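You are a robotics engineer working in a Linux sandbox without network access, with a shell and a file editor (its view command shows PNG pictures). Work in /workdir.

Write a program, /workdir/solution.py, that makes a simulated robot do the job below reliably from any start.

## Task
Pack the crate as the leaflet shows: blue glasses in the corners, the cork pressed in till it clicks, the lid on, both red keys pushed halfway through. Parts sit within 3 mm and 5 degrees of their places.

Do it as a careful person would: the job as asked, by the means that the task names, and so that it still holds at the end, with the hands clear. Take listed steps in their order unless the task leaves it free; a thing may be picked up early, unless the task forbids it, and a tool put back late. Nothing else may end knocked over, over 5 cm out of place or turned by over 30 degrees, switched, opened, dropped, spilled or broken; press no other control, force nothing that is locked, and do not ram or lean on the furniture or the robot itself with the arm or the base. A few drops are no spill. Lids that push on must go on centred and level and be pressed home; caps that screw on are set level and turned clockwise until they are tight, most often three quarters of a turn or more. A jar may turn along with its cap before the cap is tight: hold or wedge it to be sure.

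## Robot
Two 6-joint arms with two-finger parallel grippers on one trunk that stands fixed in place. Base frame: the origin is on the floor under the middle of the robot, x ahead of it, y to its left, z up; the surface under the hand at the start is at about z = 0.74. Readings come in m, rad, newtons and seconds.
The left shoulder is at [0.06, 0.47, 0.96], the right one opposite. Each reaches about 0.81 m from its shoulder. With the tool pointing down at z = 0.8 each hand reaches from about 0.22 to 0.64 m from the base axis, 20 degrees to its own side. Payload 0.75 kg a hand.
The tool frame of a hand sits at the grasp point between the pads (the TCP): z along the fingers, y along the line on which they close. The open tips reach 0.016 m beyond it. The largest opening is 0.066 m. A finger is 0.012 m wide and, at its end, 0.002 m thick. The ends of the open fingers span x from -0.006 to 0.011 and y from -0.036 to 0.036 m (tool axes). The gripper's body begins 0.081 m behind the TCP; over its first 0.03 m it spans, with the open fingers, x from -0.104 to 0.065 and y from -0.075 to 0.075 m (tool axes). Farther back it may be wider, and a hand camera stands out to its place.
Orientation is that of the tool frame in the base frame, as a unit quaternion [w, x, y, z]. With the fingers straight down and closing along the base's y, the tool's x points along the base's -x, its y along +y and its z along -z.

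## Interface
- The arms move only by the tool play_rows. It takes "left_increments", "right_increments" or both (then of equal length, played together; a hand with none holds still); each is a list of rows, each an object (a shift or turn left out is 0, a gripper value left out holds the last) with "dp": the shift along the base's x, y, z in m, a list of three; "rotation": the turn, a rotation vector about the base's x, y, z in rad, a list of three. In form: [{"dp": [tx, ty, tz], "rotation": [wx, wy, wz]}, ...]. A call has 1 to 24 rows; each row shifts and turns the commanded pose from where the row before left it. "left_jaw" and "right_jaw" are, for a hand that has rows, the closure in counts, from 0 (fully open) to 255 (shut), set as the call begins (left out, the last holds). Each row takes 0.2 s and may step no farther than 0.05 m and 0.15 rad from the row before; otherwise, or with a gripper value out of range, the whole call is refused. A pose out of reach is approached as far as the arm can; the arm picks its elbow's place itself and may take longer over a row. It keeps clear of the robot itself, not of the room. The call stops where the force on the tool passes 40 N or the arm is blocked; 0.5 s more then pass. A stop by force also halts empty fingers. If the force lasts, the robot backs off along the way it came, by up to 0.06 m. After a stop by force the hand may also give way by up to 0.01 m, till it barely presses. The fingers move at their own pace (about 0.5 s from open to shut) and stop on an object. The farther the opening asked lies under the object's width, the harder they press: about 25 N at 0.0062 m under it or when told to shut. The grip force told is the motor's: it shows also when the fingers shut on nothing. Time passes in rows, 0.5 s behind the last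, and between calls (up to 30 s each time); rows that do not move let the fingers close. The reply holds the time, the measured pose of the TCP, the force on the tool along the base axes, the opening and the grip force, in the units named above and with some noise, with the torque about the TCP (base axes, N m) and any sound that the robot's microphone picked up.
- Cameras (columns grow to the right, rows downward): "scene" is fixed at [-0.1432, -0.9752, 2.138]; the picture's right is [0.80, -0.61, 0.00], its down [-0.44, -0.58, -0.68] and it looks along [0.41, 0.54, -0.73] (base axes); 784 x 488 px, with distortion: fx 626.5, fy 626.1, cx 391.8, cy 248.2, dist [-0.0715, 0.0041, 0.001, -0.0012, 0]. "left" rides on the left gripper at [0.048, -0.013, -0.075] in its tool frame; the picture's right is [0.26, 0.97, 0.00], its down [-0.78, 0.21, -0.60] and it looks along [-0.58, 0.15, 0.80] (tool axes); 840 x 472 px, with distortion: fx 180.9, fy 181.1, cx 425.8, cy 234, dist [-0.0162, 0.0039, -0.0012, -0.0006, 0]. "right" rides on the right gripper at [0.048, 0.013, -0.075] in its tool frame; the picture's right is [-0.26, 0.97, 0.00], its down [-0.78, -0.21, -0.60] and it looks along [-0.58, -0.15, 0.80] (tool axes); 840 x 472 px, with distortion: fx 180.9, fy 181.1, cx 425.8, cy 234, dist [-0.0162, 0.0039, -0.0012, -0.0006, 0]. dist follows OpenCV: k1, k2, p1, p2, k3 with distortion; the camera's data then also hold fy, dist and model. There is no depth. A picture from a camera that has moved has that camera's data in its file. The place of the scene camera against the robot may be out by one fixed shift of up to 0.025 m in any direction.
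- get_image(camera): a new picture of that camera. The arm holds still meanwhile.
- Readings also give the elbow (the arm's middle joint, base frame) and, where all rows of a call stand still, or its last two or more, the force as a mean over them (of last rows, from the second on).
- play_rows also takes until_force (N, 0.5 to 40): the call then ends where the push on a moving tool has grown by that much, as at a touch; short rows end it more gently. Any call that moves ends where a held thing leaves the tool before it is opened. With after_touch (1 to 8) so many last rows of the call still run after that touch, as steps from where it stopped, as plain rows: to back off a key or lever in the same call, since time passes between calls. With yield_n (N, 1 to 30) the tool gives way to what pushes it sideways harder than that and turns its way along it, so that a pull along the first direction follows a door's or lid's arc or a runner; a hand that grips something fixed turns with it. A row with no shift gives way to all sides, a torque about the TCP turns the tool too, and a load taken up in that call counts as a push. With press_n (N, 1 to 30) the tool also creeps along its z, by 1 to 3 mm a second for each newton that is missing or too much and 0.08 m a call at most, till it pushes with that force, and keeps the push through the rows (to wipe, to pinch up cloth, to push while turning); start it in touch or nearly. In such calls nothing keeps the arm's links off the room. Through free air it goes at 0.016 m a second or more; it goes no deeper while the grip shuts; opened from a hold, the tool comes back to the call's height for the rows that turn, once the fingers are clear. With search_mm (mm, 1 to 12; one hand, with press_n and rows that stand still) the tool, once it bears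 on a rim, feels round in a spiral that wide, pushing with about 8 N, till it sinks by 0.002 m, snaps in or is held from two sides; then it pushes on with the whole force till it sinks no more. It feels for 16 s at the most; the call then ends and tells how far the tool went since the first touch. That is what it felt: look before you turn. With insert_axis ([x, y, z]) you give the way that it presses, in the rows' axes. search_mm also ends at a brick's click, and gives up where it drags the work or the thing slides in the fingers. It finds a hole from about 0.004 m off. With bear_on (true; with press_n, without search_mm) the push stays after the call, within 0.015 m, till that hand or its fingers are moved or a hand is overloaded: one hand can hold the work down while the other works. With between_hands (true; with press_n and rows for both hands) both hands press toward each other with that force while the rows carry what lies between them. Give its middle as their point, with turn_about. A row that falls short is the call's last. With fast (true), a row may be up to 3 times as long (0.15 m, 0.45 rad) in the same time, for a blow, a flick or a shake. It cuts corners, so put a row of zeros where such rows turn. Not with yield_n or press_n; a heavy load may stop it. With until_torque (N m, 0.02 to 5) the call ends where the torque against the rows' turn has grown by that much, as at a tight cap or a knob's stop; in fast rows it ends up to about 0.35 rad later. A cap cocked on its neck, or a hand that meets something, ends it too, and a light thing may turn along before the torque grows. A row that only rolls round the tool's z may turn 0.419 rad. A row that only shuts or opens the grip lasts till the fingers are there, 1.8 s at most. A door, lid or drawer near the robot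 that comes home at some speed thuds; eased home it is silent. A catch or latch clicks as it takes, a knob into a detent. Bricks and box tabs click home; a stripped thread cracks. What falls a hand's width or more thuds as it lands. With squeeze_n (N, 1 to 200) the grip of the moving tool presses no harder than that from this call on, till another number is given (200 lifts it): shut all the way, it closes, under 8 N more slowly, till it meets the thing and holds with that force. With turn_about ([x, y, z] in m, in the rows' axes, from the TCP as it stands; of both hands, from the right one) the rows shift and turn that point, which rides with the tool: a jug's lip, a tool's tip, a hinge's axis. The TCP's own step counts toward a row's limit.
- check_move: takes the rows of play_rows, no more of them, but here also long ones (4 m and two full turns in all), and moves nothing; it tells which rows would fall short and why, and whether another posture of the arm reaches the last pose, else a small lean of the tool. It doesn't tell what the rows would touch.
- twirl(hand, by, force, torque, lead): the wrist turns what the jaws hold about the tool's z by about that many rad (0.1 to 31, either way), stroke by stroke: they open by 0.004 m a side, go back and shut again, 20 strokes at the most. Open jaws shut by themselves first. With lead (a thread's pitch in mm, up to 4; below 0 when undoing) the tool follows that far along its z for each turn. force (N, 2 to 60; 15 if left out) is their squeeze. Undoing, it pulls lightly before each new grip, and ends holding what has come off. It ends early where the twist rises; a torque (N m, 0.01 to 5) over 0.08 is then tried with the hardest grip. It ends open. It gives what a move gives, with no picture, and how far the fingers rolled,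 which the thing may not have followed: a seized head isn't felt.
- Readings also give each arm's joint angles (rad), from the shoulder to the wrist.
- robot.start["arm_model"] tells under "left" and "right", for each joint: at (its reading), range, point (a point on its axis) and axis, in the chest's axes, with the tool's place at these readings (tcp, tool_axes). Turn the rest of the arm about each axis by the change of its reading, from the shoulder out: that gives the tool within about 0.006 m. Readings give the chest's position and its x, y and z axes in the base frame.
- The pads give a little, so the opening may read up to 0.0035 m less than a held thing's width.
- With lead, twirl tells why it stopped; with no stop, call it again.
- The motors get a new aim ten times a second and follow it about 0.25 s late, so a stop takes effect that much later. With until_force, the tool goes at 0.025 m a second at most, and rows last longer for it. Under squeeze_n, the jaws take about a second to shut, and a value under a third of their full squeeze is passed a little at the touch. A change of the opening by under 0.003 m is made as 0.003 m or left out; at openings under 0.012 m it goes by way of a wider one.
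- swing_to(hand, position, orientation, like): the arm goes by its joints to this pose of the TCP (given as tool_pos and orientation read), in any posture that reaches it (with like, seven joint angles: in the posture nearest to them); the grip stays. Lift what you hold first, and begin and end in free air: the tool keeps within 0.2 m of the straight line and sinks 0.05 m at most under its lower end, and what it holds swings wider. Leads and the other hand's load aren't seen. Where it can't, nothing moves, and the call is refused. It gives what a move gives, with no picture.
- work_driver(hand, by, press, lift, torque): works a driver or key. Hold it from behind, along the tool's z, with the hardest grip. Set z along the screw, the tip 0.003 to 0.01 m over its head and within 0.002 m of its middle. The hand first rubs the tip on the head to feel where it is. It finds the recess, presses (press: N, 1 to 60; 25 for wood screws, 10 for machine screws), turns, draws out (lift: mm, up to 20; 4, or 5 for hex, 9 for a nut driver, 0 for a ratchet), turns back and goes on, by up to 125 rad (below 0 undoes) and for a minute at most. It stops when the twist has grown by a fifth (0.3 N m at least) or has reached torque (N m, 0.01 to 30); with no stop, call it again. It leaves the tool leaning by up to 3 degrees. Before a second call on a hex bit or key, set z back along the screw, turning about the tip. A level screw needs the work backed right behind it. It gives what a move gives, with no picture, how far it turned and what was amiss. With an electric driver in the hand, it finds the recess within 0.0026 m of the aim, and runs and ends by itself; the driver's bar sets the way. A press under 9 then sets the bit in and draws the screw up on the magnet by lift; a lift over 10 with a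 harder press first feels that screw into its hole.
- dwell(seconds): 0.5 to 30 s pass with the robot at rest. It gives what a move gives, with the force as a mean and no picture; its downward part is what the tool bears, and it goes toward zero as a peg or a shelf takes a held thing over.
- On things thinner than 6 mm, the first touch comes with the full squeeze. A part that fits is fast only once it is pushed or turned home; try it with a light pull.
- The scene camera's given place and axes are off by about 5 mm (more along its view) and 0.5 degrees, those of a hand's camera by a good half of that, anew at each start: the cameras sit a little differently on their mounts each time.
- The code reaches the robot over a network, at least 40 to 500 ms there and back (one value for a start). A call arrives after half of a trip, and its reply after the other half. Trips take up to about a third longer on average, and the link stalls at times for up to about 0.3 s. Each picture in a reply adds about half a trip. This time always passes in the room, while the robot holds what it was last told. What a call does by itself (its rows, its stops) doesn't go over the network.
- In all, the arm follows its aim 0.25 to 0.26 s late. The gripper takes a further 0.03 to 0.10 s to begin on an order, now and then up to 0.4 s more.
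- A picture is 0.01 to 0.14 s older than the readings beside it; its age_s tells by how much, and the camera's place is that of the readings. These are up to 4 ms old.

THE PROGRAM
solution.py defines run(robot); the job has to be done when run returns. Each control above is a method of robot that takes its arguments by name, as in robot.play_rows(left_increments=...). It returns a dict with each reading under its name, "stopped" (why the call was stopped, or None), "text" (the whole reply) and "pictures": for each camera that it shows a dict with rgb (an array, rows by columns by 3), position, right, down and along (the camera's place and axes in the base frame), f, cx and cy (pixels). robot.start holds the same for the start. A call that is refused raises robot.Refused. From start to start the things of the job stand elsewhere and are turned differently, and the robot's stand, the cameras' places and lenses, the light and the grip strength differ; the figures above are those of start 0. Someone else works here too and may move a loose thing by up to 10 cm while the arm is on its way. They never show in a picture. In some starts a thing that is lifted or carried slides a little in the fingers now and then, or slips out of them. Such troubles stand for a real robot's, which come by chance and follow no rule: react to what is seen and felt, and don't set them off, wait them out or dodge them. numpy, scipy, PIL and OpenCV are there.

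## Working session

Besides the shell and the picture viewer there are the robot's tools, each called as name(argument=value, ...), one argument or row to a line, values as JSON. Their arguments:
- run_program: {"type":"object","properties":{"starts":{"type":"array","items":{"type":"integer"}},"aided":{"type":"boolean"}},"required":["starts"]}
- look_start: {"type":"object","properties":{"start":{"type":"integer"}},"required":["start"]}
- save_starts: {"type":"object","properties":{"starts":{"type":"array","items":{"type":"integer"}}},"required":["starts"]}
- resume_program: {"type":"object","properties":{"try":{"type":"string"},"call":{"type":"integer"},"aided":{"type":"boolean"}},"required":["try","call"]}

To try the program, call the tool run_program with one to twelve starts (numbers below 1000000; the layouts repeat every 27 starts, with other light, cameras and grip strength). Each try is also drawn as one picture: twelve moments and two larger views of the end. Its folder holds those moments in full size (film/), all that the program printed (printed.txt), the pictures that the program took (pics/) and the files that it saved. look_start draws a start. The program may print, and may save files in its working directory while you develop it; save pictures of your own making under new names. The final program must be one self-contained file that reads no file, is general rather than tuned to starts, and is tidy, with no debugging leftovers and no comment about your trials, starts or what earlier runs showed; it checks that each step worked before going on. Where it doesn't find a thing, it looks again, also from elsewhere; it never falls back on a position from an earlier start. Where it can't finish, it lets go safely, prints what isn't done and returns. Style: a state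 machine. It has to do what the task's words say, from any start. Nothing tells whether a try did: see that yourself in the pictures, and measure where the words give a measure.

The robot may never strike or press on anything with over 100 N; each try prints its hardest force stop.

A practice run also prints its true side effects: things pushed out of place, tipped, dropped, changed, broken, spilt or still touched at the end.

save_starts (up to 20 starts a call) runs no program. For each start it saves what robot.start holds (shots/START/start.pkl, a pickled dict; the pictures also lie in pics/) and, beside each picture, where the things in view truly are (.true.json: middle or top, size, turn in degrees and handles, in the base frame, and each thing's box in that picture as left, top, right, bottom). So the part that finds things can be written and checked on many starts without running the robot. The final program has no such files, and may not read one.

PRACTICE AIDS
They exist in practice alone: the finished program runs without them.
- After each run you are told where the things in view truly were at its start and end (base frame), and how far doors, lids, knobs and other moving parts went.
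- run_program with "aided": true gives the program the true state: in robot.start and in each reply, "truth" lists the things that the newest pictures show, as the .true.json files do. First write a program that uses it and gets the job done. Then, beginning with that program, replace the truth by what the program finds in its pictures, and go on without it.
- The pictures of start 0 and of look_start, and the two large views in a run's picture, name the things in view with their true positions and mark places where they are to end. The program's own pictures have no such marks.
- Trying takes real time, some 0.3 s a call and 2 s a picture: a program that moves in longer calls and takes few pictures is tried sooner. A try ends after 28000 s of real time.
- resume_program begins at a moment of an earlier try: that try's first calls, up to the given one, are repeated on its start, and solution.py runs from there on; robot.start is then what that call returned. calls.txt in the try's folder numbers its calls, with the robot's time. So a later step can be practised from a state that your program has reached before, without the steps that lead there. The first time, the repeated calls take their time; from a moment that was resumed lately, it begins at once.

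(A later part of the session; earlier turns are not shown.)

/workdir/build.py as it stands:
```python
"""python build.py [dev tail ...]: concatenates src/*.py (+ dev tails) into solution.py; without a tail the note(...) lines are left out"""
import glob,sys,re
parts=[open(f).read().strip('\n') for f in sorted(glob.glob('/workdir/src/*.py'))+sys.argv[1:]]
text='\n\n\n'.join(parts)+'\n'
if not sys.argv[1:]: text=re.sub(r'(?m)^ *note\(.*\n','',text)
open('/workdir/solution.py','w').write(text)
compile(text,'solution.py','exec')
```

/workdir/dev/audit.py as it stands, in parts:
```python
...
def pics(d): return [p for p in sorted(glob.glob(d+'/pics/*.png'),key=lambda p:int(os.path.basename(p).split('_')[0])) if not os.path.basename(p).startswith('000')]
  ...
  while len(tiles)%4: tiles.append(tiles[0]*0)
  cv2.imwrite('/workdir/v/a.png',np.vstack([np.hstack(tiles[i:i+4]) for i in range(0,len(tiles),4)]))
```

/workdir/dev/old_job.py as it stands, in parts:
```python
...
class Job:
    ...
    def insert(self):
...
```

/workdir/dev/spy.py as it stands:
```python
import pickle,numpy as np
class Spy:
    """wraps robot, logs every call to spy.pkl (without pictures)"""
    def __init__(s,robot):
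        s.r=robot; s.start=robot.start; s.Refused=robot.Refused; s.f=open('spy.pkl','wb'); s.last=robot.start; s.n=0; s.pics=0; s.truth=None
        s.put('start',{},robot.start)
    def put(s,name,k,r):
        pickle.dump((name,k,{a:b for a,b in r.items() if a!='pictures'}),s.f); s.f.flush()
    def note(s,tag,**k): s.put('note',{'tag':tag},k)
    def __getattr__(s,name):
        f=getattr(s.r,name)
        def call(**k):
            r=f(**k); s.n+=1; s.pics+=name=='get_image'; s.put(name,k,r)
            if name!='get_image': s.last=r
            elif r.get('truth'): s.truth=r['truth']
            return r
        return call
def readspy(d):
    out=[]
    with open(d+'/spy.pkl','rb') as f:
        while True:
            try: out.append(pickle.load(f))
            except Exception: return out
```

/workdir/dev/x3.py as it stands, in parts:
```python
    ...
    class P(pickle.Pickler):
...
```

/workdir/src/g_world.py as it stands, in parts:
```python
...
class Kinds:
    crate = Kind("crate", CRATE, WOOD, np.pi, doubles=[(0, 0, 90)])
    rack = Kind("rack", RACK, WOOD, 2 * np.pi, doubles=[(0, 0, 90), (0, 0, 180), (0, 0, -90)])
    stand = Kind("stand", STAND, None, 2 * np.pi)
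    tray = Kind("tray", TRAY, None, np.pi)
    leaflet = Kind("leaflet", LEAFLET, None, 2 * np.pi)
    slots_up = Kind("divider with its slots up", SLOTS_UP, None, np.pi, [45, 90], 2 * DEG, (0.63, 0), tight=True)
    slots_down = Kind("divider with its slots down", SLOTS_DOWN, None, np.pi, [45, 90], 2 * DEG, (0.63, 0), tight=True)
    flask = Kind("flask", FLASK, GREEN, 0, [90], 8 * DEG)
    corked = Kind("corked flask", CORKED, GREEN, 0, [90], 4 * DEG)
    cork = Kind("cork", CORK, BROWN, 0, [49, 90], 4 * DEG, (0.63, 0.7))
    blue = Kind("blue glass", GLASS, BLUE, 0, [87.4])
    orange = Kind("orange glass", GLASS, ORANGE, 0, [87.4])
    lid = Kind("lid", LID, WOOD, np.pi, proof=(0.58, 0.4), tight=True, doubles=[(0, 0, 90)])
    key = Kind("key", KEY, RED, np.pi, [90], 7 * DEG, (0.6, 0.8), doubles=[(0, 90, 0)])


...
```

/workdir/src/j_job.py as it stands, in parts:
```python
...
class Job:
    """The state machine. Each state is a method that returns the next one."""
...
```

resume_program(
  try="031_start251",
  call=215,
)

```text
start 251: the program ran to its end; ended at 691 s after 109 calls; force stops 0; side effects: none; picture: runs/034_start251/film.png
truly, at the start (base frame, m): plywood crate middle [0.464, 0.066, 0.798], turned -92.0 degrees; crate lid middle [0.714, -0.23, 0.757], turned -79.0 degrees; card divider middle [0.532, 0.298, 0.769], turned -92.0 degrees; card divider middle [0.566, 0.297, 0.769], turned -92.0 degrees; card divider middle [0.6, 0.296, 0.769], turned -92.0 degrees; card divider middle [0.634, 0.295, 0.769], turned -92.0 degrees; green flask middle [0.423, 0.391, 0.773], turned 162.0 degrees; red lid key middle [0.361, 0.302, 0.748], turned 149.0 degrees; red lid key middle [0.392, 0.212, 0.748], turned 141.0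 degrees; blue cordial glass middle [0.537, -0.132, 0.779], turned 84.0 degrees; blue cordial glass middle [0.531, -0.197, 0.779], turned 84.0 degrees; blue cordial glass middle [0.524, -0.263, 0.779], turned 84.0 degrees; blue cordial glass middle [0.517, -0.328, 0.779], turned 84.0 degrees; orange cordial glass middle [0.472, -0.125, 0.779], turned 84.0 degrees; orange cordial glass middle [0.465, -0.191, 0.779], turned 84.0 degrees; orange cordial glass middle [0.458, -0.256, 0.779], turned 84.0 degrees
truly, at the end (base frame, m):
```

```bash
cd /workdir; for r in 034; do grep -v "not done" runs/${r}_start251/log.txt | grep -vE "track|compare" | cut -c1-150 | sed 's/divider with its //' | head -40; done
```

```text
 224   2  437 refind rack [63.3 63.2 63.1 39.6 39.5] [543.9 293.5 740.7]
 241  10  483 refind rack [47.2 47.2 47.1 45.8 45.8] [543.7 293.1 739.6]
 241  10  483 trouble: no slots down is in sight
 261  18  551 found slots down 0.71 1.0 [614.8 291.7 763.8] 92 False
 261  18  551 take slots down left 9.6 [614.8 291.7 763.8] lean 2 stretch 0.557 to [470.0 14.8 911.1]
 274  20  596   shut [-0.2 -0.4 -4.9 -0.2 0.0 0.5] opening 41.4 [0.6 0.6 4.3]
 280  21  612 take slots down right 8.8 [471.2 61.0 925.9] lean 52 stretch 0.553 to [318.0 27.2 747.3]
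 290  23  630   shut [-0.0 0.3 -0.9 -0.4 0.1 0.2] opening 2.0 [-2.8 -3.2 0.5]
 297  23  654   watcher True [498.7 52.2 887.7] [-0.1 -0.6 -0.8]
 308  27  665   brink [-0.4 0.7 -0.7 0.3 -0.1 0.1] [-0.9 -1.3 -0.2]
 315  29  671   probe [-0.2 -0.2 -0.4 0.1 -0.2 0.0] [-0.8 1.9 0.8]
 316  29  674   seated [0.2 -0.1 -0.7 -0.0 0.1 -0.0] [-1.3 -2.1 3.0] 1.9
 320  31  678   check0 slots down True [0.5 -0.0 -0.2 0.0 0.2 0.1]
 320  31  678   check slots down True [0.5 -0.0 -0.2 0.0 0.2 0.1]
 324  31  691 END cpu 85.23327508 MB 304
```

```bash
cd /workdir; : > dev/mode.py; rm -f dev/rest.txt; python build.py; python dev/unused.py; wc -l solution.py; grep -nE "note\(|open\(|pickle|/workdir|truth|start [0-9]|trial|TODO" solution.py; grep -n "print(" solution.py; python -c "import ast;ast.parse(open('solution.py').read())"; cp solution.py bak/solution_ctx13_a.py; rm -rf bak/src_ctx13_a; cp -r src bak/src_ctx13_a
```

```text
once: ['numpy']
outline {'eye'}
undefined set()
attrs never read set()
2403 lines; >120: 0 >140: 0
2402 solution.py
1100:    def footprint(self, points, middle, cells):
1113:            covered = self.footprint(apply(thing.pose, thing.shape.vertices), self.places[tuple(middle)], self.CELLS)
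1118:            inner = self.footprint(apply(flat(0, 0, 0, yaw) @ rest, kind.shape.vertices), 0, [width] * 2)
1908:                print("trouble:", trouble)
1916:            print(f"not done: the {place.kind.name} is not in its place")
```

run_program(
  starts=[320,321,322,323,324,325,326,327,328,329,330],
)

```text
start 320: the program ran to its end; ended at 1135 s after 675 calls; force stops 0; side effects: none; picture: runs/035_start320/film.png
truly, at the start (base frame, m): plywood crate middle [0.498, 0.095, 0.798], turned -91.0 degrees; crate lid middle [0.714, -0.15, 0.757], turned -81.0 degrees; card divider middle [0.528, 0.36, 0.769], turned -90.0 degrees; card divider middle [0.562, 0.36, 0.769], turned -90.0 degrees; card divider middle [0.596, 0.36, 0.769], turned -90.0 degrees; card divider middle [0.63, 0.36, 0.769], turned -90.0 degrees; green flask middle [0.302, 0.38, 0.769], turned -128.0 degrees; red lid key middle [0.569, 0.227, 0.748], turned -3.0 degrees; red lid key middle [0.381, 0.306, 0.748], turned -133.0 degrees; blue cordial glass middle [0.539, -0.067, 0.779], turned 89.0 degrees; blue cordial glass middle [0.539, -0.133, 0.779], turned 89.0 degrees; blue cordial glass middle [0.538, -0.199, 0.779], turned 89.0 degrees; blue cordial glass middle [0.537, -0.265, 0.779], turned 89.0 degrees; orange cordial glass middle [0.473, -0.066, 0.779], turned 89.0 degrees; orange cordial glass middle [0.473, -0.132, 0.779], turned 89.0 degrees; orange cordial glass middle [0.472, -0.198, 0.779], turned 89.0 degrees
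truly, at the end (base frame, m): plywood crate middle [0.318, -0.005, 0.798], turned -90.0 degrees; crate lid middle [0.318, -0.005, 0.839], turned -90.0 degrees; red lid key middle [0.319, 0.09, 0.838], turned -90.0 degrees; red lid key middle [0.318, -0.099, 0.838], turned -90.0 degrees; blue cordial glass middle [0.374, 0.05, 0.783], turned 90.0 degrees; blue cordial glass middle [0.263, 0.051, 0.783], turned 89.0 degrees; striped cloth middle [0.477, -0.465, 0.761], its own corners [[0.583, -0.451, 0.753], [0.55, -0.543, 0.741], [0.472, -0.516, 0.788], [0.414, -0.369, 0.741]], 25% lying open; divider stand middle [0.536, 0.36, 0.751], turned -90.0 degrees; teal t-shirt middle [0.503, 0.639, 0.772], its own corners (two of the hem, then the upper outer ends) [[0.424, 0.635, 0.741], [0.496, 0.643, 0.741], [0.552, 0.541, 0.741], [0.448, 0.716, 0.741]], the middle of its top edge [0.587, 0.616, 0.745], 20% lying open; glass tray middle [0.505, -0.165, 0.746], turned -91.0 degrees

start 321: the program ran to its end; ended at 1553 s after 807 calls; force stops 0; side effects: none; picture: runs/035_start321/film.png
truly, at the start (base frame, m): plywood crate middle [0.552, 0.015, 0.798], turned -86.0 degrees; crate lid middle [0.762, -0.294, 0.757], turned -90.0 degrees; card divider middle [0.578, 0.26, 0.769], turned -90.0 degrees; card divider middle [0.612, 0.26, 0.769], turned -90.0 degrees; card divider middle [0.646, 0.26, 0.769], turned -90.0 degrees; card divider middle [0.68, 0.26, 0.769], turned -90.0 degrees; green flask middle [0.509, 0.385, 0.774], turned -167.0 degrees; red lid key middle [0.431, -0.011, 0.748], turned -98.0 degrees; red lid key middle [0.316, 0.117, 0.748], turned -149.0 degrees; blue cordial glass middle [0.594, -0.183, 0.779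], turned 90.0 degrees; blue cordial glass middle [0.594, -0.249, 0.779], turned 90.0 degrees; blue cordial glass middle [0.595, -0.315, 0.779], turned 90.0 degrees; blue cordial glass middle [0.595, -0.381, 0.779], turned 90.0 degrees; orange cordial glass middle [0.528, -0.183, 0.779], turned 90.0 degrees; orange cordial glass middle [0.528, -0.249, 0.779], turned 90.0 degrees; orange cordial glass middle [0.529, -0.315, 0.779], turned 90.0 degrees
truly, at the end (base frame, m): plywood crate middle [0.315, 0.003, 0.798], turned -89.0 degrees; crate lid middle [0.315, 0.003, 0.839], turned -89.0 degrees; card divider middle [0.316, -0.024, 0.769], turned 1.0 degrees; card divider middle [0.316, 0.031, 0.769], turned 1.0 degrees; red lid key middle [0.314, 0.098, 0.838], turned 91.0 degrees; red lid key middle [0.317, -0.092, 0.838], turned -90.0 degrees; blue cordial glass middle [0.26, 0.057, 0.783], turned -105.0 degrees; blue cordial glass middle [0.261, -0.053, 0.783], turned -134.0 degrees; orange cordial glass middle [0.26, 0.003, 0.783], turned -91.0 degrees; teal t-shirt middle [0.553, 0.539, 0.772], its own corners (two of the hem, then the upper outer ends) [[0.474, 0.535, 0.741], [0.546, 0.543, 0.741], [0.602, 0.441, 0.741], [0.498, 0.616, 0.741]], the middle of its top edge [0.637, 0.516, 0.745], 20% lying open; striped cloth middle [0.527, -0.565, 0.761], its own corners [[0.633, -0.551, 0.753], [0.6, -0.643, 0.741], [0.522, -0.616, 0.788], [0.464, -0.469, 0.741]], 25% lying open; glass tray middle [0.562, -0.282, 0.746], turned -90.0 degrees; divider stand middle [0.589, 0.259, 0.751], turned -90.0 degrees
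trouble: the flask is not where it was

start 322: the program ran to its end; ended at 1066 s after 639 calls; force stops 0; side effects: none; picture: runs/035_start322/film.png
truly, at the start (base frame, m): plywood crate middle [0.508, 0.093, 0.798], turned -98.0 degrees; crate lid middle [0.705, -0.205, 0.757], turned -88.0 degrees; card divider middle [0.528, 0.36, 0.769], turned -90.0 degrees; card divider middle [0.562, 0.36, 0.769], turned -90.0 degrees; card divider middle [0.596, 0.36, 0.769], turned -90.0 degrees; card divider middle [0.63, 0.36, 0.769], turned -90.0 degrees; green flask middle [0.309, 0.427, 0.769], turned -29.0 degrees; red lid key middle [0.388, 0.266, 0.748], turned 58.0 degrees; red lid key middle [0.46, 0.3, 0.756], turned 149.0 degrees; blue cordial glass middle [0.538, -0.081, 0.779], turned 90.0 degrees; blue cordial glass middle [0.538, -0.147, 0.779], turned 90.0 degrees; blue cordial glass middle [0.538, -0.213, 0.779], turned 90.0 degrees; blue cordial glass middle [0.538, -0.279, 0.779], turned 90.0 degrees; orange cordial glass middle [0.472, -0.081, 0.779], turned 90.0 degrees; orange cordial glass middle [0.472, -0.147, 0.779], turned 90.0 degrees; orange cordial glass middle [0.472, -0.213, 0.779], turned 90.0 degrees
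truly, at the end (base frame, m): plywood crate middle [0.319, 0.001, 0.798], turned -91.0 degrees; crate lid middle [0.319, 0.002, 0.839], turned -91.0 degrees; card divider middle [0.319, -0.026, 0.769], turned -1.0 degrees; red lid key middle [0.318, -0.093, 0.838], turned 88.0 degrees; red lid key middle [0.321, 0.095, 0.838], turned 89.0 degrees; blue cordial glass middle [0.373, -0.055, 0.783], turned 170.0 degrees; striped cloth middle [0.477, -0.465, 0.761], its own corners [[0.583, -0.451, 0.753], [0.55, -0.543, 0.741], [0.472, -0.516, 0.788], [0.414, -0.369, 0.741]], 25% lying open; divider stand middle [0.538, 0.361, 0.751], turned -90.0 degrees; teal t-shirt middle [0.503, 0.639, 0.772], its own corners (two of the hem, then the upper outer ends) [[0.424, 0.635, 0.741], [0.496, 0.643, 0.741], [0.552, 0.541, 0.741], [0.448, 0.716, 0.741]], the middle of its top edge [0.587, 0.617, 0.745], 20% lying open; glass tray middle [0.505, -0.18, 0.746], turned -90.0 degrees
trouble: the crate has been moved

start 323: the program ran to its end; ended at 1094 s after 654 calls; force stops 0; side effects: none; picture: runs/035_start323/film.png
truly, at the start (base frame, m): plywood crate middle [0.478, 0.113, 0.798], turned -78.0 degrees; crate lid middle [0.704, -0.195, 0.757], turned -99.0 degrees; card divider middle [0.528, 0.36, 0.769], turned -90.0 degrees; card divider middle [0.562, 0.36, 0.769], turned -90.0 degrees; card divider middle [0.596, 0.36, 0.769], turned -90.0 degrees; card divider middle [0.63, 0.36, 0.769], turned -90.0 degrees; green flask middle [0.416, 0.466, 0.773], turned 90.0 degrees; red lid key middle [0.387, 0.281, 0.748], turned -53.0 degrees; red lid key middle [0.336, 0.349, 0.748], turned -40.0 degrees; blue cordial glass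 middle [0.538, -0.081, 0.779], turned 90.0 degrees; blue cordial glass middle [0.538, -0.147, 0.779], turned 90.0 degrees; blue cordial glass middle [0.538, -0.213, 0.779], turned 90.0 degrees; blue cordial glass middle [0.538, -0.279, 0.779], turned 90.0 degrees; orange cordial glass middle [0.472, -0.081, 0.779], turned 90.0 degrees; orange cordial glass middle [0.472, -0.147, 0.779], turned 90.0 degrees; orange cordial glass middle [0.472, -0.213, 0.779], turned 90.0 degrees
truly, at the end (base frame, m): plywood crate middle [0.307, -0.003, 0.798], turned -90.0 degrees; crate lid middle [0.307, -0.002, 0.839], turned -90.0 degrees; red lid key middle [0.308, -0.097, 0.838], turned 90.0 degrees; red lid key middle [0.308, 0.092, 0.838], turned -90.0 degrees; striped cloth middle [0.477, -0.465, 0.761], its own corners [[0.583, -0.451, 0.753], [0.55, -0.543, 0.741], [0.472, -0.516, 0.788], [0.414, -0.369, 0.741]], 25% lying open; divider stand middle [0.536, 0.36, 0.751], turned -90.0 degrees; teal t-shirt middle [0.503, 0.639, 0.772], its own corners (two of the hem, then the upper outer ends) [[0.424, 0.635, 0.741], [0.496, 0.643, 0.741], [0.552, 0.541, 0.741], [0.448, 0.716, 0.741]], the middle of its top edge [0.587, 0.617, 0.745], 20% lying open; glass tray middle [0.505, -0.18, 0.746], turned -90.0 degrees
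trouble: the crate has been moved

start 324: the program ran to its end; ended at 1052 s after 628 calls; force stops 0; side effects: none; picture: runs/035_start324/film.png
truly, at the start (base frame, m): plywood crate middle [0.461, 0.06, 0.798], turned -91.0 degrees; crate lid middle [0.728, -0.242, 0.757], turned -106.0 degrees; card divider middle [0.526, 0.318, 0.769], turned -92.0 degrees; card divider middle [0.56, 0.317, 0.769], turned -92.0 degrees; card divider middle [0.594, 0.316, 0.769], turned -92.0 degrees; card divider middle [0.628, 0.315, 0.769], turned -92.0 degrees; green flask middle [0.445, 0.394, 0.777], turned 161.0 degrees; red lid key middle [0.481, 0.268, 0.756], turned -78.0 degrees; red lid key middle [0.609, 0.089, 0.748], turned 15.0 degrees; blue cordial glass middle [0.548, -0.149, 0.779], turned 80.0 degrees; blue cordial glass middle [0.536, -0.214, 0.779], turned 80.0 degrees; blue cordial glass middle [0.524, -0.279, 0.779], turned 80.0 degrees; blue cordial glass middle [0.512, -0.344, 0.779], turned 80.0 degrees; orange cordial glass middle [0.483, -0.137, 0.779], turned 80.0 degrees; orange cordial glass middle [0.471, -0.202, 0.779], turned 80.0 degrees; orange cordial glass middle [0.459, -0.267, 0.779], turned 80.0 degrees
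truly, at the end (base frame, m): plywood crate middle [0.326, -0.008, 0.798], turned -90.0 degrees; crate lid middle [0.325, -0.008, 0.839], turned -90.0 degrees; card divider middle [0.326, -0.036, 0.769], turned 0.0 degrees; red lid key middle [0.326, 0.086, 0.838], turned -90.0 degrees; red lid key middle [0.326, -0.102, 0.838], turned -90.0 degrees; blue cordial glass middle [0.38, -0.063, 0.783], turned -100.0 degrees; striped cloth middle [0.477, -0.515, 0.761], its own corners [[0.583, -0.501, 0.753], [0.55, -0.593, 0.741], [0.472, -0.566, 0.788], [0.414, -0.419, 0.741]], 25% lying open; teal t-shirt middle [0.503, 0.589, 0.772], its own corners (two of the hem, then the upper outer ends) [[0.424, 0.585, 0.741], [0.496, 0.593, 0.741], [0.552, 0.491, 0.741], [0.448, 0.666, 0.741]], the middle of its top edge [0.587, 0.567, 0.745], 20% lying open; divider stand middle [0.534, 0.318, 0.751], turned -92.0 degrees; glass tray middle [0.498, -0.241, 0.746], turned -100.0 degrees

start 325: the program ran to its end; ended at 1241 s after 669 calls; force stops 0; side effects: none; picture: runs/035_start325/film.png
truly, at the start (base frame, m): plywood crate middle [0.471, 0.06, 0.798], turned -79.0 degrees; crate lid middle [0.709, -0.223, 0.757], turned -80.0 degrees; card divider middle [0.528, 0.31, 0.769], turned -90.0 degrees; card divider middle [0.562, 0.31, 0.769], turned -90.0 degrees; card divider middle [0.596, 0.31, 0.769], turned -90.0 degrees; card divider middle [0.63, 0.31, 0.769], turned -90.0 degrees; green flask middle [0.421, 0.405, 0.774], turned 63.0 degrees; red lid key middle [0.304, 0.257, 0.748], turned 118.0 degrees; red lid key middle [0.384, 0.208, 0.748], turned 166.0 degrees; blue cordial glass middle [0.529, -0.118, 0.779],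 turned 93.0 degrees; blue cordial glass middle [0.532, -0.184, 0.779], turned 93.0 degrees; blue cordial glass middle [0.536, -0.25, 0.779], turned 93.0 degrees; blue cordial glass middle [0.539, -0.316, 0.779], turned 93.0 degrees; orange cordial glass middle [0.463, -0.121, 0.779], turned 93.0 degrees; orange cordial glass middle [0.466, -0.187, 0.779], turned 93.0 degrees; orange cordial glass middle [0.47, -0.253, 0.779], turned 93.0 degrees
truly, at the end (base frame, m): plywood crate middle [0.319, 0.004, 0.798], turned -89.0 degrees; crate lid middle [0.318, 0.004, 0.839], turned -89.0 degrees; red lid key middle [0.318, 0.098, 0.838], turned 91.0 degrees; red lid key middle [0.319, -0.089, 0.838], turned 90.0 degrees; striped cloth middle [0.477, -0.515, 0.761], its own corners [[0.583, -0.501, 0.753], [0.55, -0.593, 0.741], [0.472, -0.566, 0.788], [0.414, -0.419, 0.741]], 25% lying open; teal t-shirt middle [0.503, 0.589, 0.772], its own corners (two of the hem, then the upper outer ends) [[0.424, 0.585, 0.741], [0.496, 0.593, 0.741], [0.552, 0.491, 0.741], [0.448, 0.666, 0.741]], the middle of its top edge [0.587, 0.566, 0.745], 20% lying open; divider stand middle [0.533, 0.31, 0.751], turned -90.0 degrees; glass tray middle [0.501, -0.218, 0.746], turned -87.0 degrees

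start 326: the program ran to its end; ended at 1033 s after 498 calls; force stops 0; side effects: none; picture: runs/035_start326/film.png
truly, at the start (base frame, m): plywood crate middle [0.484, 0.027, 0.798], turned -95.0 degrees; crate lid middle [0.699, -0.234, 0.757], turned -95.0 degrees; card divider middle [0.527, 0.301, 0.769], turned -97.0 degrees; card divider middle [0.561, 0.297, 0.769], turned -97.0 degrees; card divider middle [0.594, 0.292, 0.769], turned -97.0 degrees; card divider middle [0.628, 0.288, 0.769], turned -97.0 degrees; green flask middle [0.461, 0.414, 0.777], turned 101.0 degrees; red lid key middle [0.291, 0.195, 0.748], turned -38.0 degrees; red lid key middle [0.481, 0.241, 0.756], turned -97.0 degrees; blue cordial glass middle [0.537, -0.142, 0.779], turned 89.0 degrees; blue cordial glass middle [0.535, -0.208, 0.779], turned 89.0 degrees; blue cordial glass middle [0.534, -0.274, 0.779], turned 89.0 degrees; blue cordial glass middle [0.532, -0.34, 0.779], turned 89.0 degrees; orange cordial glass middle [0.471, -0.141, 0.779], turned 89.0 degrees; orange cordial glass middle [0.469, -0.207, 0.779], turned 89.0 degrees; orange cordial glass middle [0.468, -0.273, 0.779], turned 89.0 degrees
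truly, at the end (base frame, m): 
trouble: the crate has been moved
trouble: the left arm was stopped: stopped in row 11 (left hand): the held thing left the tool; the commanded pose is now the measured one
trouble: the cork is not where it was
trouble: the cork is not where it was
trouble: the cork is not where it was
trouble: the cork is not where it was
trouble: the cork is not where it was
trouble: the cork is not where it was
trouble: the cork is not where it was
not done: the cork is not in its place
not done: the blue glass is not in its place
not done: the blue glass is not in its place
not done: the blue glass is not in its place
not done: the blue glass is not in its place
not done: the orange glass is not in its place
not done: the orange glass is not in its place
not done: the orange glass is not in its place
not done: the orange glass is not in its place
not done: the lid is not in its place
not done: the key is not in its place
not done: the key is not in its place

start 327: the program ran to its end; ended at 1278 s after 649 calls; force stops 0; side effects: none; picture: runs/035_start327/film.png
truly, at the start (base frame, m): plywood crate middle [0.489, 0.025, 0.798], turned -89.0 degrees; crate lid middle [0.735, -0.201, 0.757], turned -111.0 degrees; card divider middle [0.518, 0.294, 0.769], turned -91.0 degrees; card divider middle [0.552, 0.293, 0.769], turned -91.0 degrees; card divider middle [0.586, 0.292, 0.769], turned -91.0 degrees; card divider middle [0.62, 0.291, 0.769], turned -91.0 degrees; green flask middle [0.449, 0.419, 0.774], turned -147.0 degrees; red lid key middle [0.487, 0.278, 0.756], turned -113.0 degrees; red lid key middle [0.637, 0.114, 0.748], turned 107.0 degrees; blue cordial glass middle [0.538, -0.141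, 0.779], turned 91.0 degrees; blue cordial glass middle [0.539, -0.207, 0.779], turned 91.0 degrees; blue cordial glass middle [0.54, -0.273, 0.779], turned 91.0 degrees; blue cordial glass middle [0.541, -0.339, 0.779], turned 91.0 degrees; orange cordial glass middle [0.472, -0.142, 0.779], turned 91.0 degrees; orange cordial glass middle [0.473, -0.208, 0.779], turned 91.0 degrees; orange cordial glass middle [0.474, -0.274, 0.779], turned 91.0 degrees
truly, at the end (base frame, m): plywood crate middle [0.315, -0.002, 0.798], turned -90.0 degrees; crate lid middle [0.315, -0.002, 0.839], turned -91.0 degrees; card divider middle [0.315, -0.029, 0.769], turned 0.0 degrees; red lid key middle [0.315, -0.096, 0.838], turned 90.0 degrees; red lid key middle [0.316, 0.092, 0.838], turned -91.0 degrees; blue cordial glass middle [0.37, -0.057, 0.783], turned -180.0 degrees; striped cloth middle [0.477, -0.515, 0.761], its own corners [[0.583, -0.501, 0.753], [0.55, -0.593, 0.741], [0.472, -0.566, 0.788], [0.414, -0.419, 0.741]], 25% lying open; teal t-shirt middle [0.503, 0.589, 0.772], its own corners (two of the hem, then the upper outer ends) [[0.424, 0.585, 0.741], [0.496, 0.593, 0.741], [0.552, 0.491, 0.741], [0.448, 0.666, 0.741]], the middle of its top edge [0.587, 0.566, 0.745], 20% lying open; divider stand middle [0.528, 0.293, 0.751], turned -92.0 degrees; glass tray middle [0.507, -0.24, 0.746], turned -89.0 degrees

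start 328: the program ran to its end; ended at 1048 s after 626 calls; force stops 0; side effects: none; picture: runs/035_start328/film.png
truly, at the start (base frame, m): plywood crate middle [0.462, 0.039, 0.798], turned -87.0 degrees; crate lid middle [0.719, -0.206, 0.757], turned -96.0 degrees; card divider middle [0.527, 0.291, 0.769], turned -98.0 degrees; card divider middle [0.56, 0.286, 0.769], turned -98.0 degrees; card divider middle [0.594, 0.282, 0.769], turned -98.0 degrees; card divider middle [0.628, 0.277, 0.769], turned -98.0 degrees; green flask middle [0.376, 0.331, 0.769], turned -84.0 degrees; red lid key middle [0.435, 0.207, 0.756], turned 83.0 degrees; red lid key middle [0.304, 0.217, 0.748], turned 145.0 degrees; blue cordial glass middle [0.543, -0.122, 0.779], turned 89.0 degrees; blue cordial glass middle [0.542, -0.188, 0.779], turned 89.0 degrees; blue cordial glass middle [0.54, -0.254, 0.779], turned 89.0 degrees; blue cordial glass middle [0.539, -0.32, 0.779], turned 89.0 degrees; orange cordial glass middle [0.477, -0.121, 0.779], turned 89.0 degrees; orange cordial glass middle [0.476, -0.187, 0.779], turned 89.0 degrees; orange cordial glass middle [0.474, -0.253, 0.779], turned 89.0 degrees
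truly, at the end (base frame, m): plywood crate middle [0.311, 0.0, 0.798], turned -89.0 degrees; crate lid middle [0.311, 0.0, 0.839], turned -89.0 degrees; card divider middle [0.311, -0.027, 0.769], turned 1.0 degrees; red lid key middle [0.313, -0.095, 0.838], turned -90.0 degrees; red lid key middle [0.31, 0.095, 0.838], turned 90.0 degrees; striped cloth middle [0.477, -0.515, 0.761], its own corners [[0.583, -0.501, 0.753], [0.55, -0.593, 0.741], [0.472, -0.566, 0.788], [0.414, -0.419, 0.741]], 25% lying open; teal t-shirt middle [0.503, 0.589, 0.772], its own corners (two of the hem, then the upper outer ends) [[0.424, 0.585, 0.741], [0.496, 0.593, 0.741], [0.552, 0.491, 0.741], [0.448, 0.666, 0.741]], the middle of its top edge [0.587, 0.566, 0.745], 20% lying open; divider stand middle [0.533, 0.29, 0.751], turned -98.0 degrees; glass tray middle [0.508, -0.221, 0.746], turned -91.0 degrees

start 329: the program ran to its end; ended at 1173 s after 656 calls; force stops 0; side effects: none; picture: runs/035_start329/film.png
truly, at the start (base frame, m): plywood crate middle [0.491, 0.024, 0.798], turned -87.0 degrees; crate lid middle [0.702, -0.256, 0.757], turned -89.0 degrees; card divider middle [0.528, 0.31, 0.769], turned -90.0 degrees; card divider middle [0.562, 0.31, 0.769], turned -90.0 degrees; card divider middle [0.596, 0.31, 0.769], turned -90.0 degrees; card divider middle [0.63, 0.31, 0.769], turned -90.0 degrees; green flask middle [0.449, 0.356, 0.777], turned 20.0 degrees; red lid key middle [0.372, 0.189, 0.748], turned 104.0 degrees; red lid key middle [0.63, 0.138, 0.748], turned 77.0 degrees; blue cordial glass middle [0.53, -0.153, 0.779], turned 94.0 degrees; blue cordial glass middle [0.535, -0.219, 0.779], turned 94.0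 degrees; blue cordial glass middle [0.54, -0.285, 0.779], turned 94.0 degrees; blue cordial glass middle [0.545, -0.351, 0.779], turned 94.0 degrees; orange cordial glass middle [0.465, -0.158, 0.779], turned 94.0 degrees; orange cordial glass middle [0.469, -0.224, 0.779], turned 94.0 degrees; orange cordial glass middle [0.474, -0.29, 0.779], turned 94.0 degrees
truly, at the end (base frame, m): plywood crate middle [0.309, 0.001, 0.798], turned -90.0 degrees; crate lid middle [0.309, 0.0, 0.839], turned -90.0 degrees; red lid key middle [0.309, -0.095, 0.838], turned 90.0 degrees; red lid key middle [0.31, 0.095, 0.838], turned 90.0 degrees; blue cordial glass middle [0.366, 0.056, 0.783], turned 169.0 degrees; blue cordial glass middle [0.255, 0.056, 0.783], turned -101.0 degrees; striped cloth middle [0.477, -0.515, 0.761], its own corners [[0.583, -0.501, 0.753], [0.55, -0.593, 0.741], [0.472, -0.566, 0.788], [0.414, -0.419, 0.741]], 25% lying open; teal t-shirt middle [0.503, 0.589, 0.772], its own corners (two of the hem, then the upper outer ends) [[0.424, 0.585, 0.741], [0.496, 0.593, 0.741], [0.552, 0.491, 0.741], [0.448, 0.666, 0.741]], the middle of its top edge [0.587, 0.566, 0.745], 20% lying open; divider stand middle [0.537, 0.31, 0.751], turned -90.0 degrees; glass tray middle [0.505, -0.255, 0.746], turned -86.0 degrees
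trouble: the orange glass is not where it was

start 330: the program ran to its end; ended at 1370 s after 751 calls; force stops 0; side effects: none; picture: runs/035_start330/film.png
truly, at the start (base frame, m): plywood crate middle [0.559, 0.023, 0.798], turned -89.0 degrees; crate lid middle [0.762, -0.274, 0.757], turned -90.0 degrees; card divider middle [0.578, 0.26, 0.769], turned -90.0 degrees; card divider middle [0.612, 0.26, 0.769], turned -90.0 degrees; card divider middle [0.646, 0.26, 0.769], turned -90.0 degrees; card divider middle [0.68, 0.26, 0.769], turned -90.0 degrees; green flask middle [0.393, 0.305, 0.769], turned 68.0 degrees; red lid key middle [0.386, 0.128, 0.748], turned 34.0 degrees; red lid key middle [0.369, 0.231, 0.748], turned 152.0 degrees; blue cordial glass middle [0.588, -0.181, 0.779], turned 90.0 degrees; blue cordial glass middle [0.588, -0.247, 0.779], turned 90.0 degrees; blue cordial glass middle [0.588, -0.313, 0.779], turned 90.0 degrees; blue cordial glass middle [0.588, -0.379, 0.779], turned 90.0 degrees; orange cordial glass middle [0.522, -0.181, 0.779], turned 90.0 degrees; orange cordial glass middle [0.522, -0.247, 0.779], turned 90.0 degrees; orange cordial glass middle [0.522, -0.313, 0.779], turned 90.0 degrees
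truly, at the end (base frame, m): plywood crate middle [0.314, 0.002, 0.798], turned -90.0 degrees; crate lid middle [0.314, 0.002, 0.839], turned -90.0 degrees; card divider middle [0.314, -0.025, 0.769], turned 0.0 degrees; red lid key middle [0.315, -0.093, 0.838], turned 89.0 degrees; blue cordial glass middle [0.369, -0.052, 0.783], turned 179.0 degrees; teal t-shirt middle [0.553, 0.539, 0.772], its own corners (two of the hem, then the upper outer ends) [[0.474, 0.535, 0.741], [0.546, 0.543, 0.741], [0.602, 0.441, 0.741], [0.498, 0.616, 0.741]], the middle of its top edge [0.637, 0.516, 0.745], 20% lying open; striped cloth middle [0.527, -0.565, 0.761], its own corners [[0.633, -0.551, 0.753], [0.6, -0.643, 0.741], [0.522, -0.616, 0.788], [0.464, -0.469, 0.741]], 25% lying open; glass tray middle [0.555, -0.28, 0.746], turned -90.0 degrees; divider stand middle [0.591, 0.261, 0.751], turned -90.0 degrees
trouble: the blue glass is not where it was
trouble: the right arm was stopped: stopped in row 8 (right hand): the arm was blocked; the commanded pose is now the measured one
```

```bash
cd /workdir; cmp solution.py bak/solution_ctx13_a.py && echo same; ls runs/035_start326 runs/035_start330; grep -c get_image runs/035_start326/calls.txt; awk 'NR>=290' runs/035_start326/calls.txt | grep -n get_image | awk '{print $1}' | cut -d: -f2 | tr '\n' ' '
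```

```text
same
runs/035_start326:
calls.txt
film
film.png
pics
printed.txt
solution.py

runs/035_start330:
calls.txt
film
film.png
pics
printed.txt
solution.py
162
295 297 301 303 308 310 313 315 318 320 323 325 327 329 333 335 340 342 345 347 349 351 354 356 358 360 364 366 371 373 376 378 381 383 386 388 390 392 396 398 404 406 409 411 413 415 418 420 422 425 429 431 436 438 441 444 446 448 451 453 455 457 461 463 469 471 474 476 478 480 483 485 487 489 493 495 
```

View /workdir/runs/035_start326/film.png

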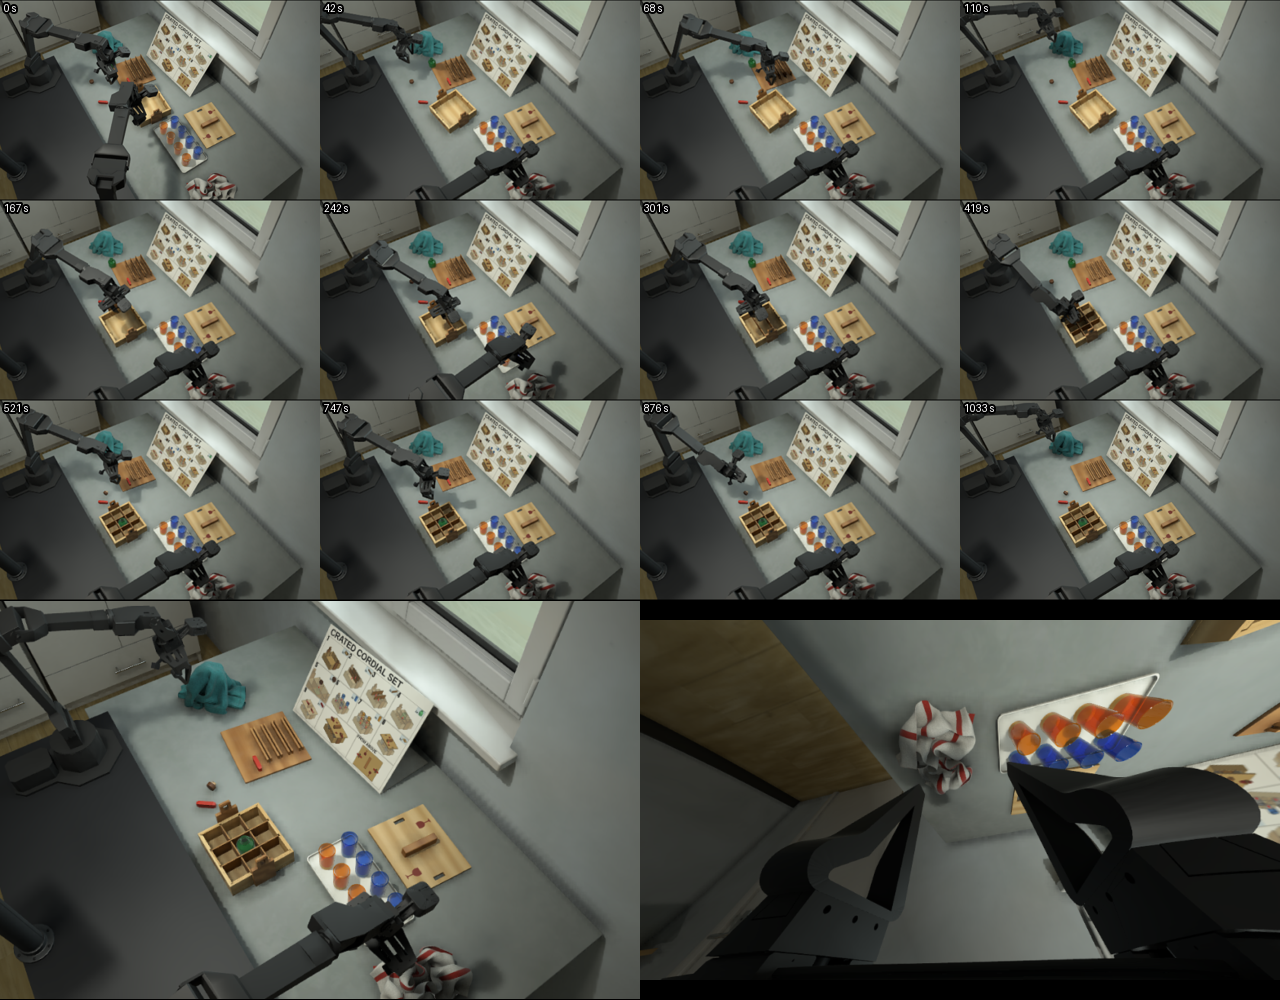

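```bash
cd /workdir; python - <<'E'
import sys; sys.path.insert(0,'dev')
import os; os.chdir('dev')
from audit import *
d='/workdir/runs/035_start326'; P=pics(d)
calls=[l.split() for l in open(d+'/calls.txt') if 'get_image' in l]
print(len(P),len(calls))
want=[301,303,308,310,333,335,340,342,364,366,396,398]
T=[]
for k,c in enumerate(calls):
    if int(c[0]) in want:
        im=cv2.imread(P[k])[0:330,200:650]; t=(255*(im/255.)**.75).astype(np.uint8)
        cv2.putText(t,f'{k} c{c[0]} {os.path.basename(P[k])}',(3,14),0,.5,(0,255,255),1); T.append(t)
cv2.imwrite('/workdir/v/a.png',np.vstack([np.hstack(T[i:i+4]) for i in range(0,12,4)]))
E
grep -n "def tumbled" -A22 src/g_world.py; grep -n "cork = Kind" -A1 src/g_world.py; grep -n "def tinted" -A6 src/g_world.py
```

```text
162 162
296:    def tumbled(self, thing, views, spread, others):
297-        """Matches of a small round thing about where it is, in every way that it can come to rest."""
298-        kind, level, ground = thing.kind, foot(thing.shape, thing.pose), self.ground(thing.middle)
299-        spot = *thing.middle[:2], ground if abs(level - ground) < 6 * MM else level
300-        tilt = (8 if self.under(thing.middle) is self.one(Kinds.crate) else 2) * DEG
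301-        lying = [flat(*spot, yaw) @ rest for rest in kind.rests[1:] for yaw in np.arange(8) * np.pi / 4]
302-        wide = np.r_[spread[:3], tilt, tilt, 12 * DEG]
303-        matches = sorted((self.match(kind, pose, views, wide, others) for pose in lying), key=merit)
304-        matches = [self.match(kind, match.pose, views, wide / 2, others) for match in matches[-3:]]
305-        return matches + [self.match(kind, pose, views, np.r_[wide[:5], 0.1 * DEG], others)
306-                          for pose in kind.guesses(flat(*spot))]
307-
308-    def dropped(self, kind, views):
309-        """Matches of a divider under where it was lost; it keeps about its heading as it falls."""
310-        pose, matches, spread = self.lost[kind], [], np.array([12 * MM, 12 * MM, 5 * MM, 8 * DEG, 8 * DEG, 8 * DEG])
311-        below = flat(*apply(pose, kind.shape.middle)[:2], 0, np.arctan2(-pose[0, 1], pose[1, 1]))
312-        for across, degrees in product(np.arange(-48, 49, 16) * MM, (0, 35, -35, 65, -65, 90, -90, 115, -115)):
313-            spot = below @ frame((across, 0, 0))
314-            level, base = self.ground(spot[:3, 3]), self.under(spot[:3, 3])
315-            levels = [level - 0.02 * (base in self.all(Kinds.crate) and abs(degrees) < 45)]
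316-            levels += [TABLE + RAIL_TOP * MM] * (base in self.all(Kinds.rack) and degrees % 90 == 0)
317-            guesses = [shifted(spot, level * EZ) @ resting(kind.shape, degrees) for level in levels]
318-            matches += [self.match(kind, guess, views, spread, self.things) for guess in guesses]
71:    cork = Kind("cork", CORK, BROWN, 0, [49, 90], 4 * DEG, (0.63, 0.7))
72-    blue = Kind("blue glass", GLASS, BLUE, 0, [87.4])
53:    def tinted(self, match):
54-        """Whether a match has enough of the tint; the better its edges, the less will do."""
55-        return match.tint > max(self.proof[1] - 1.3 * (match.support - self.proof[0]), 0.3)
56-
57-    def guesses(self, pose):
58-        return [pose] + [squared(self, pose @ double) for double in self.doubles]
59-
```

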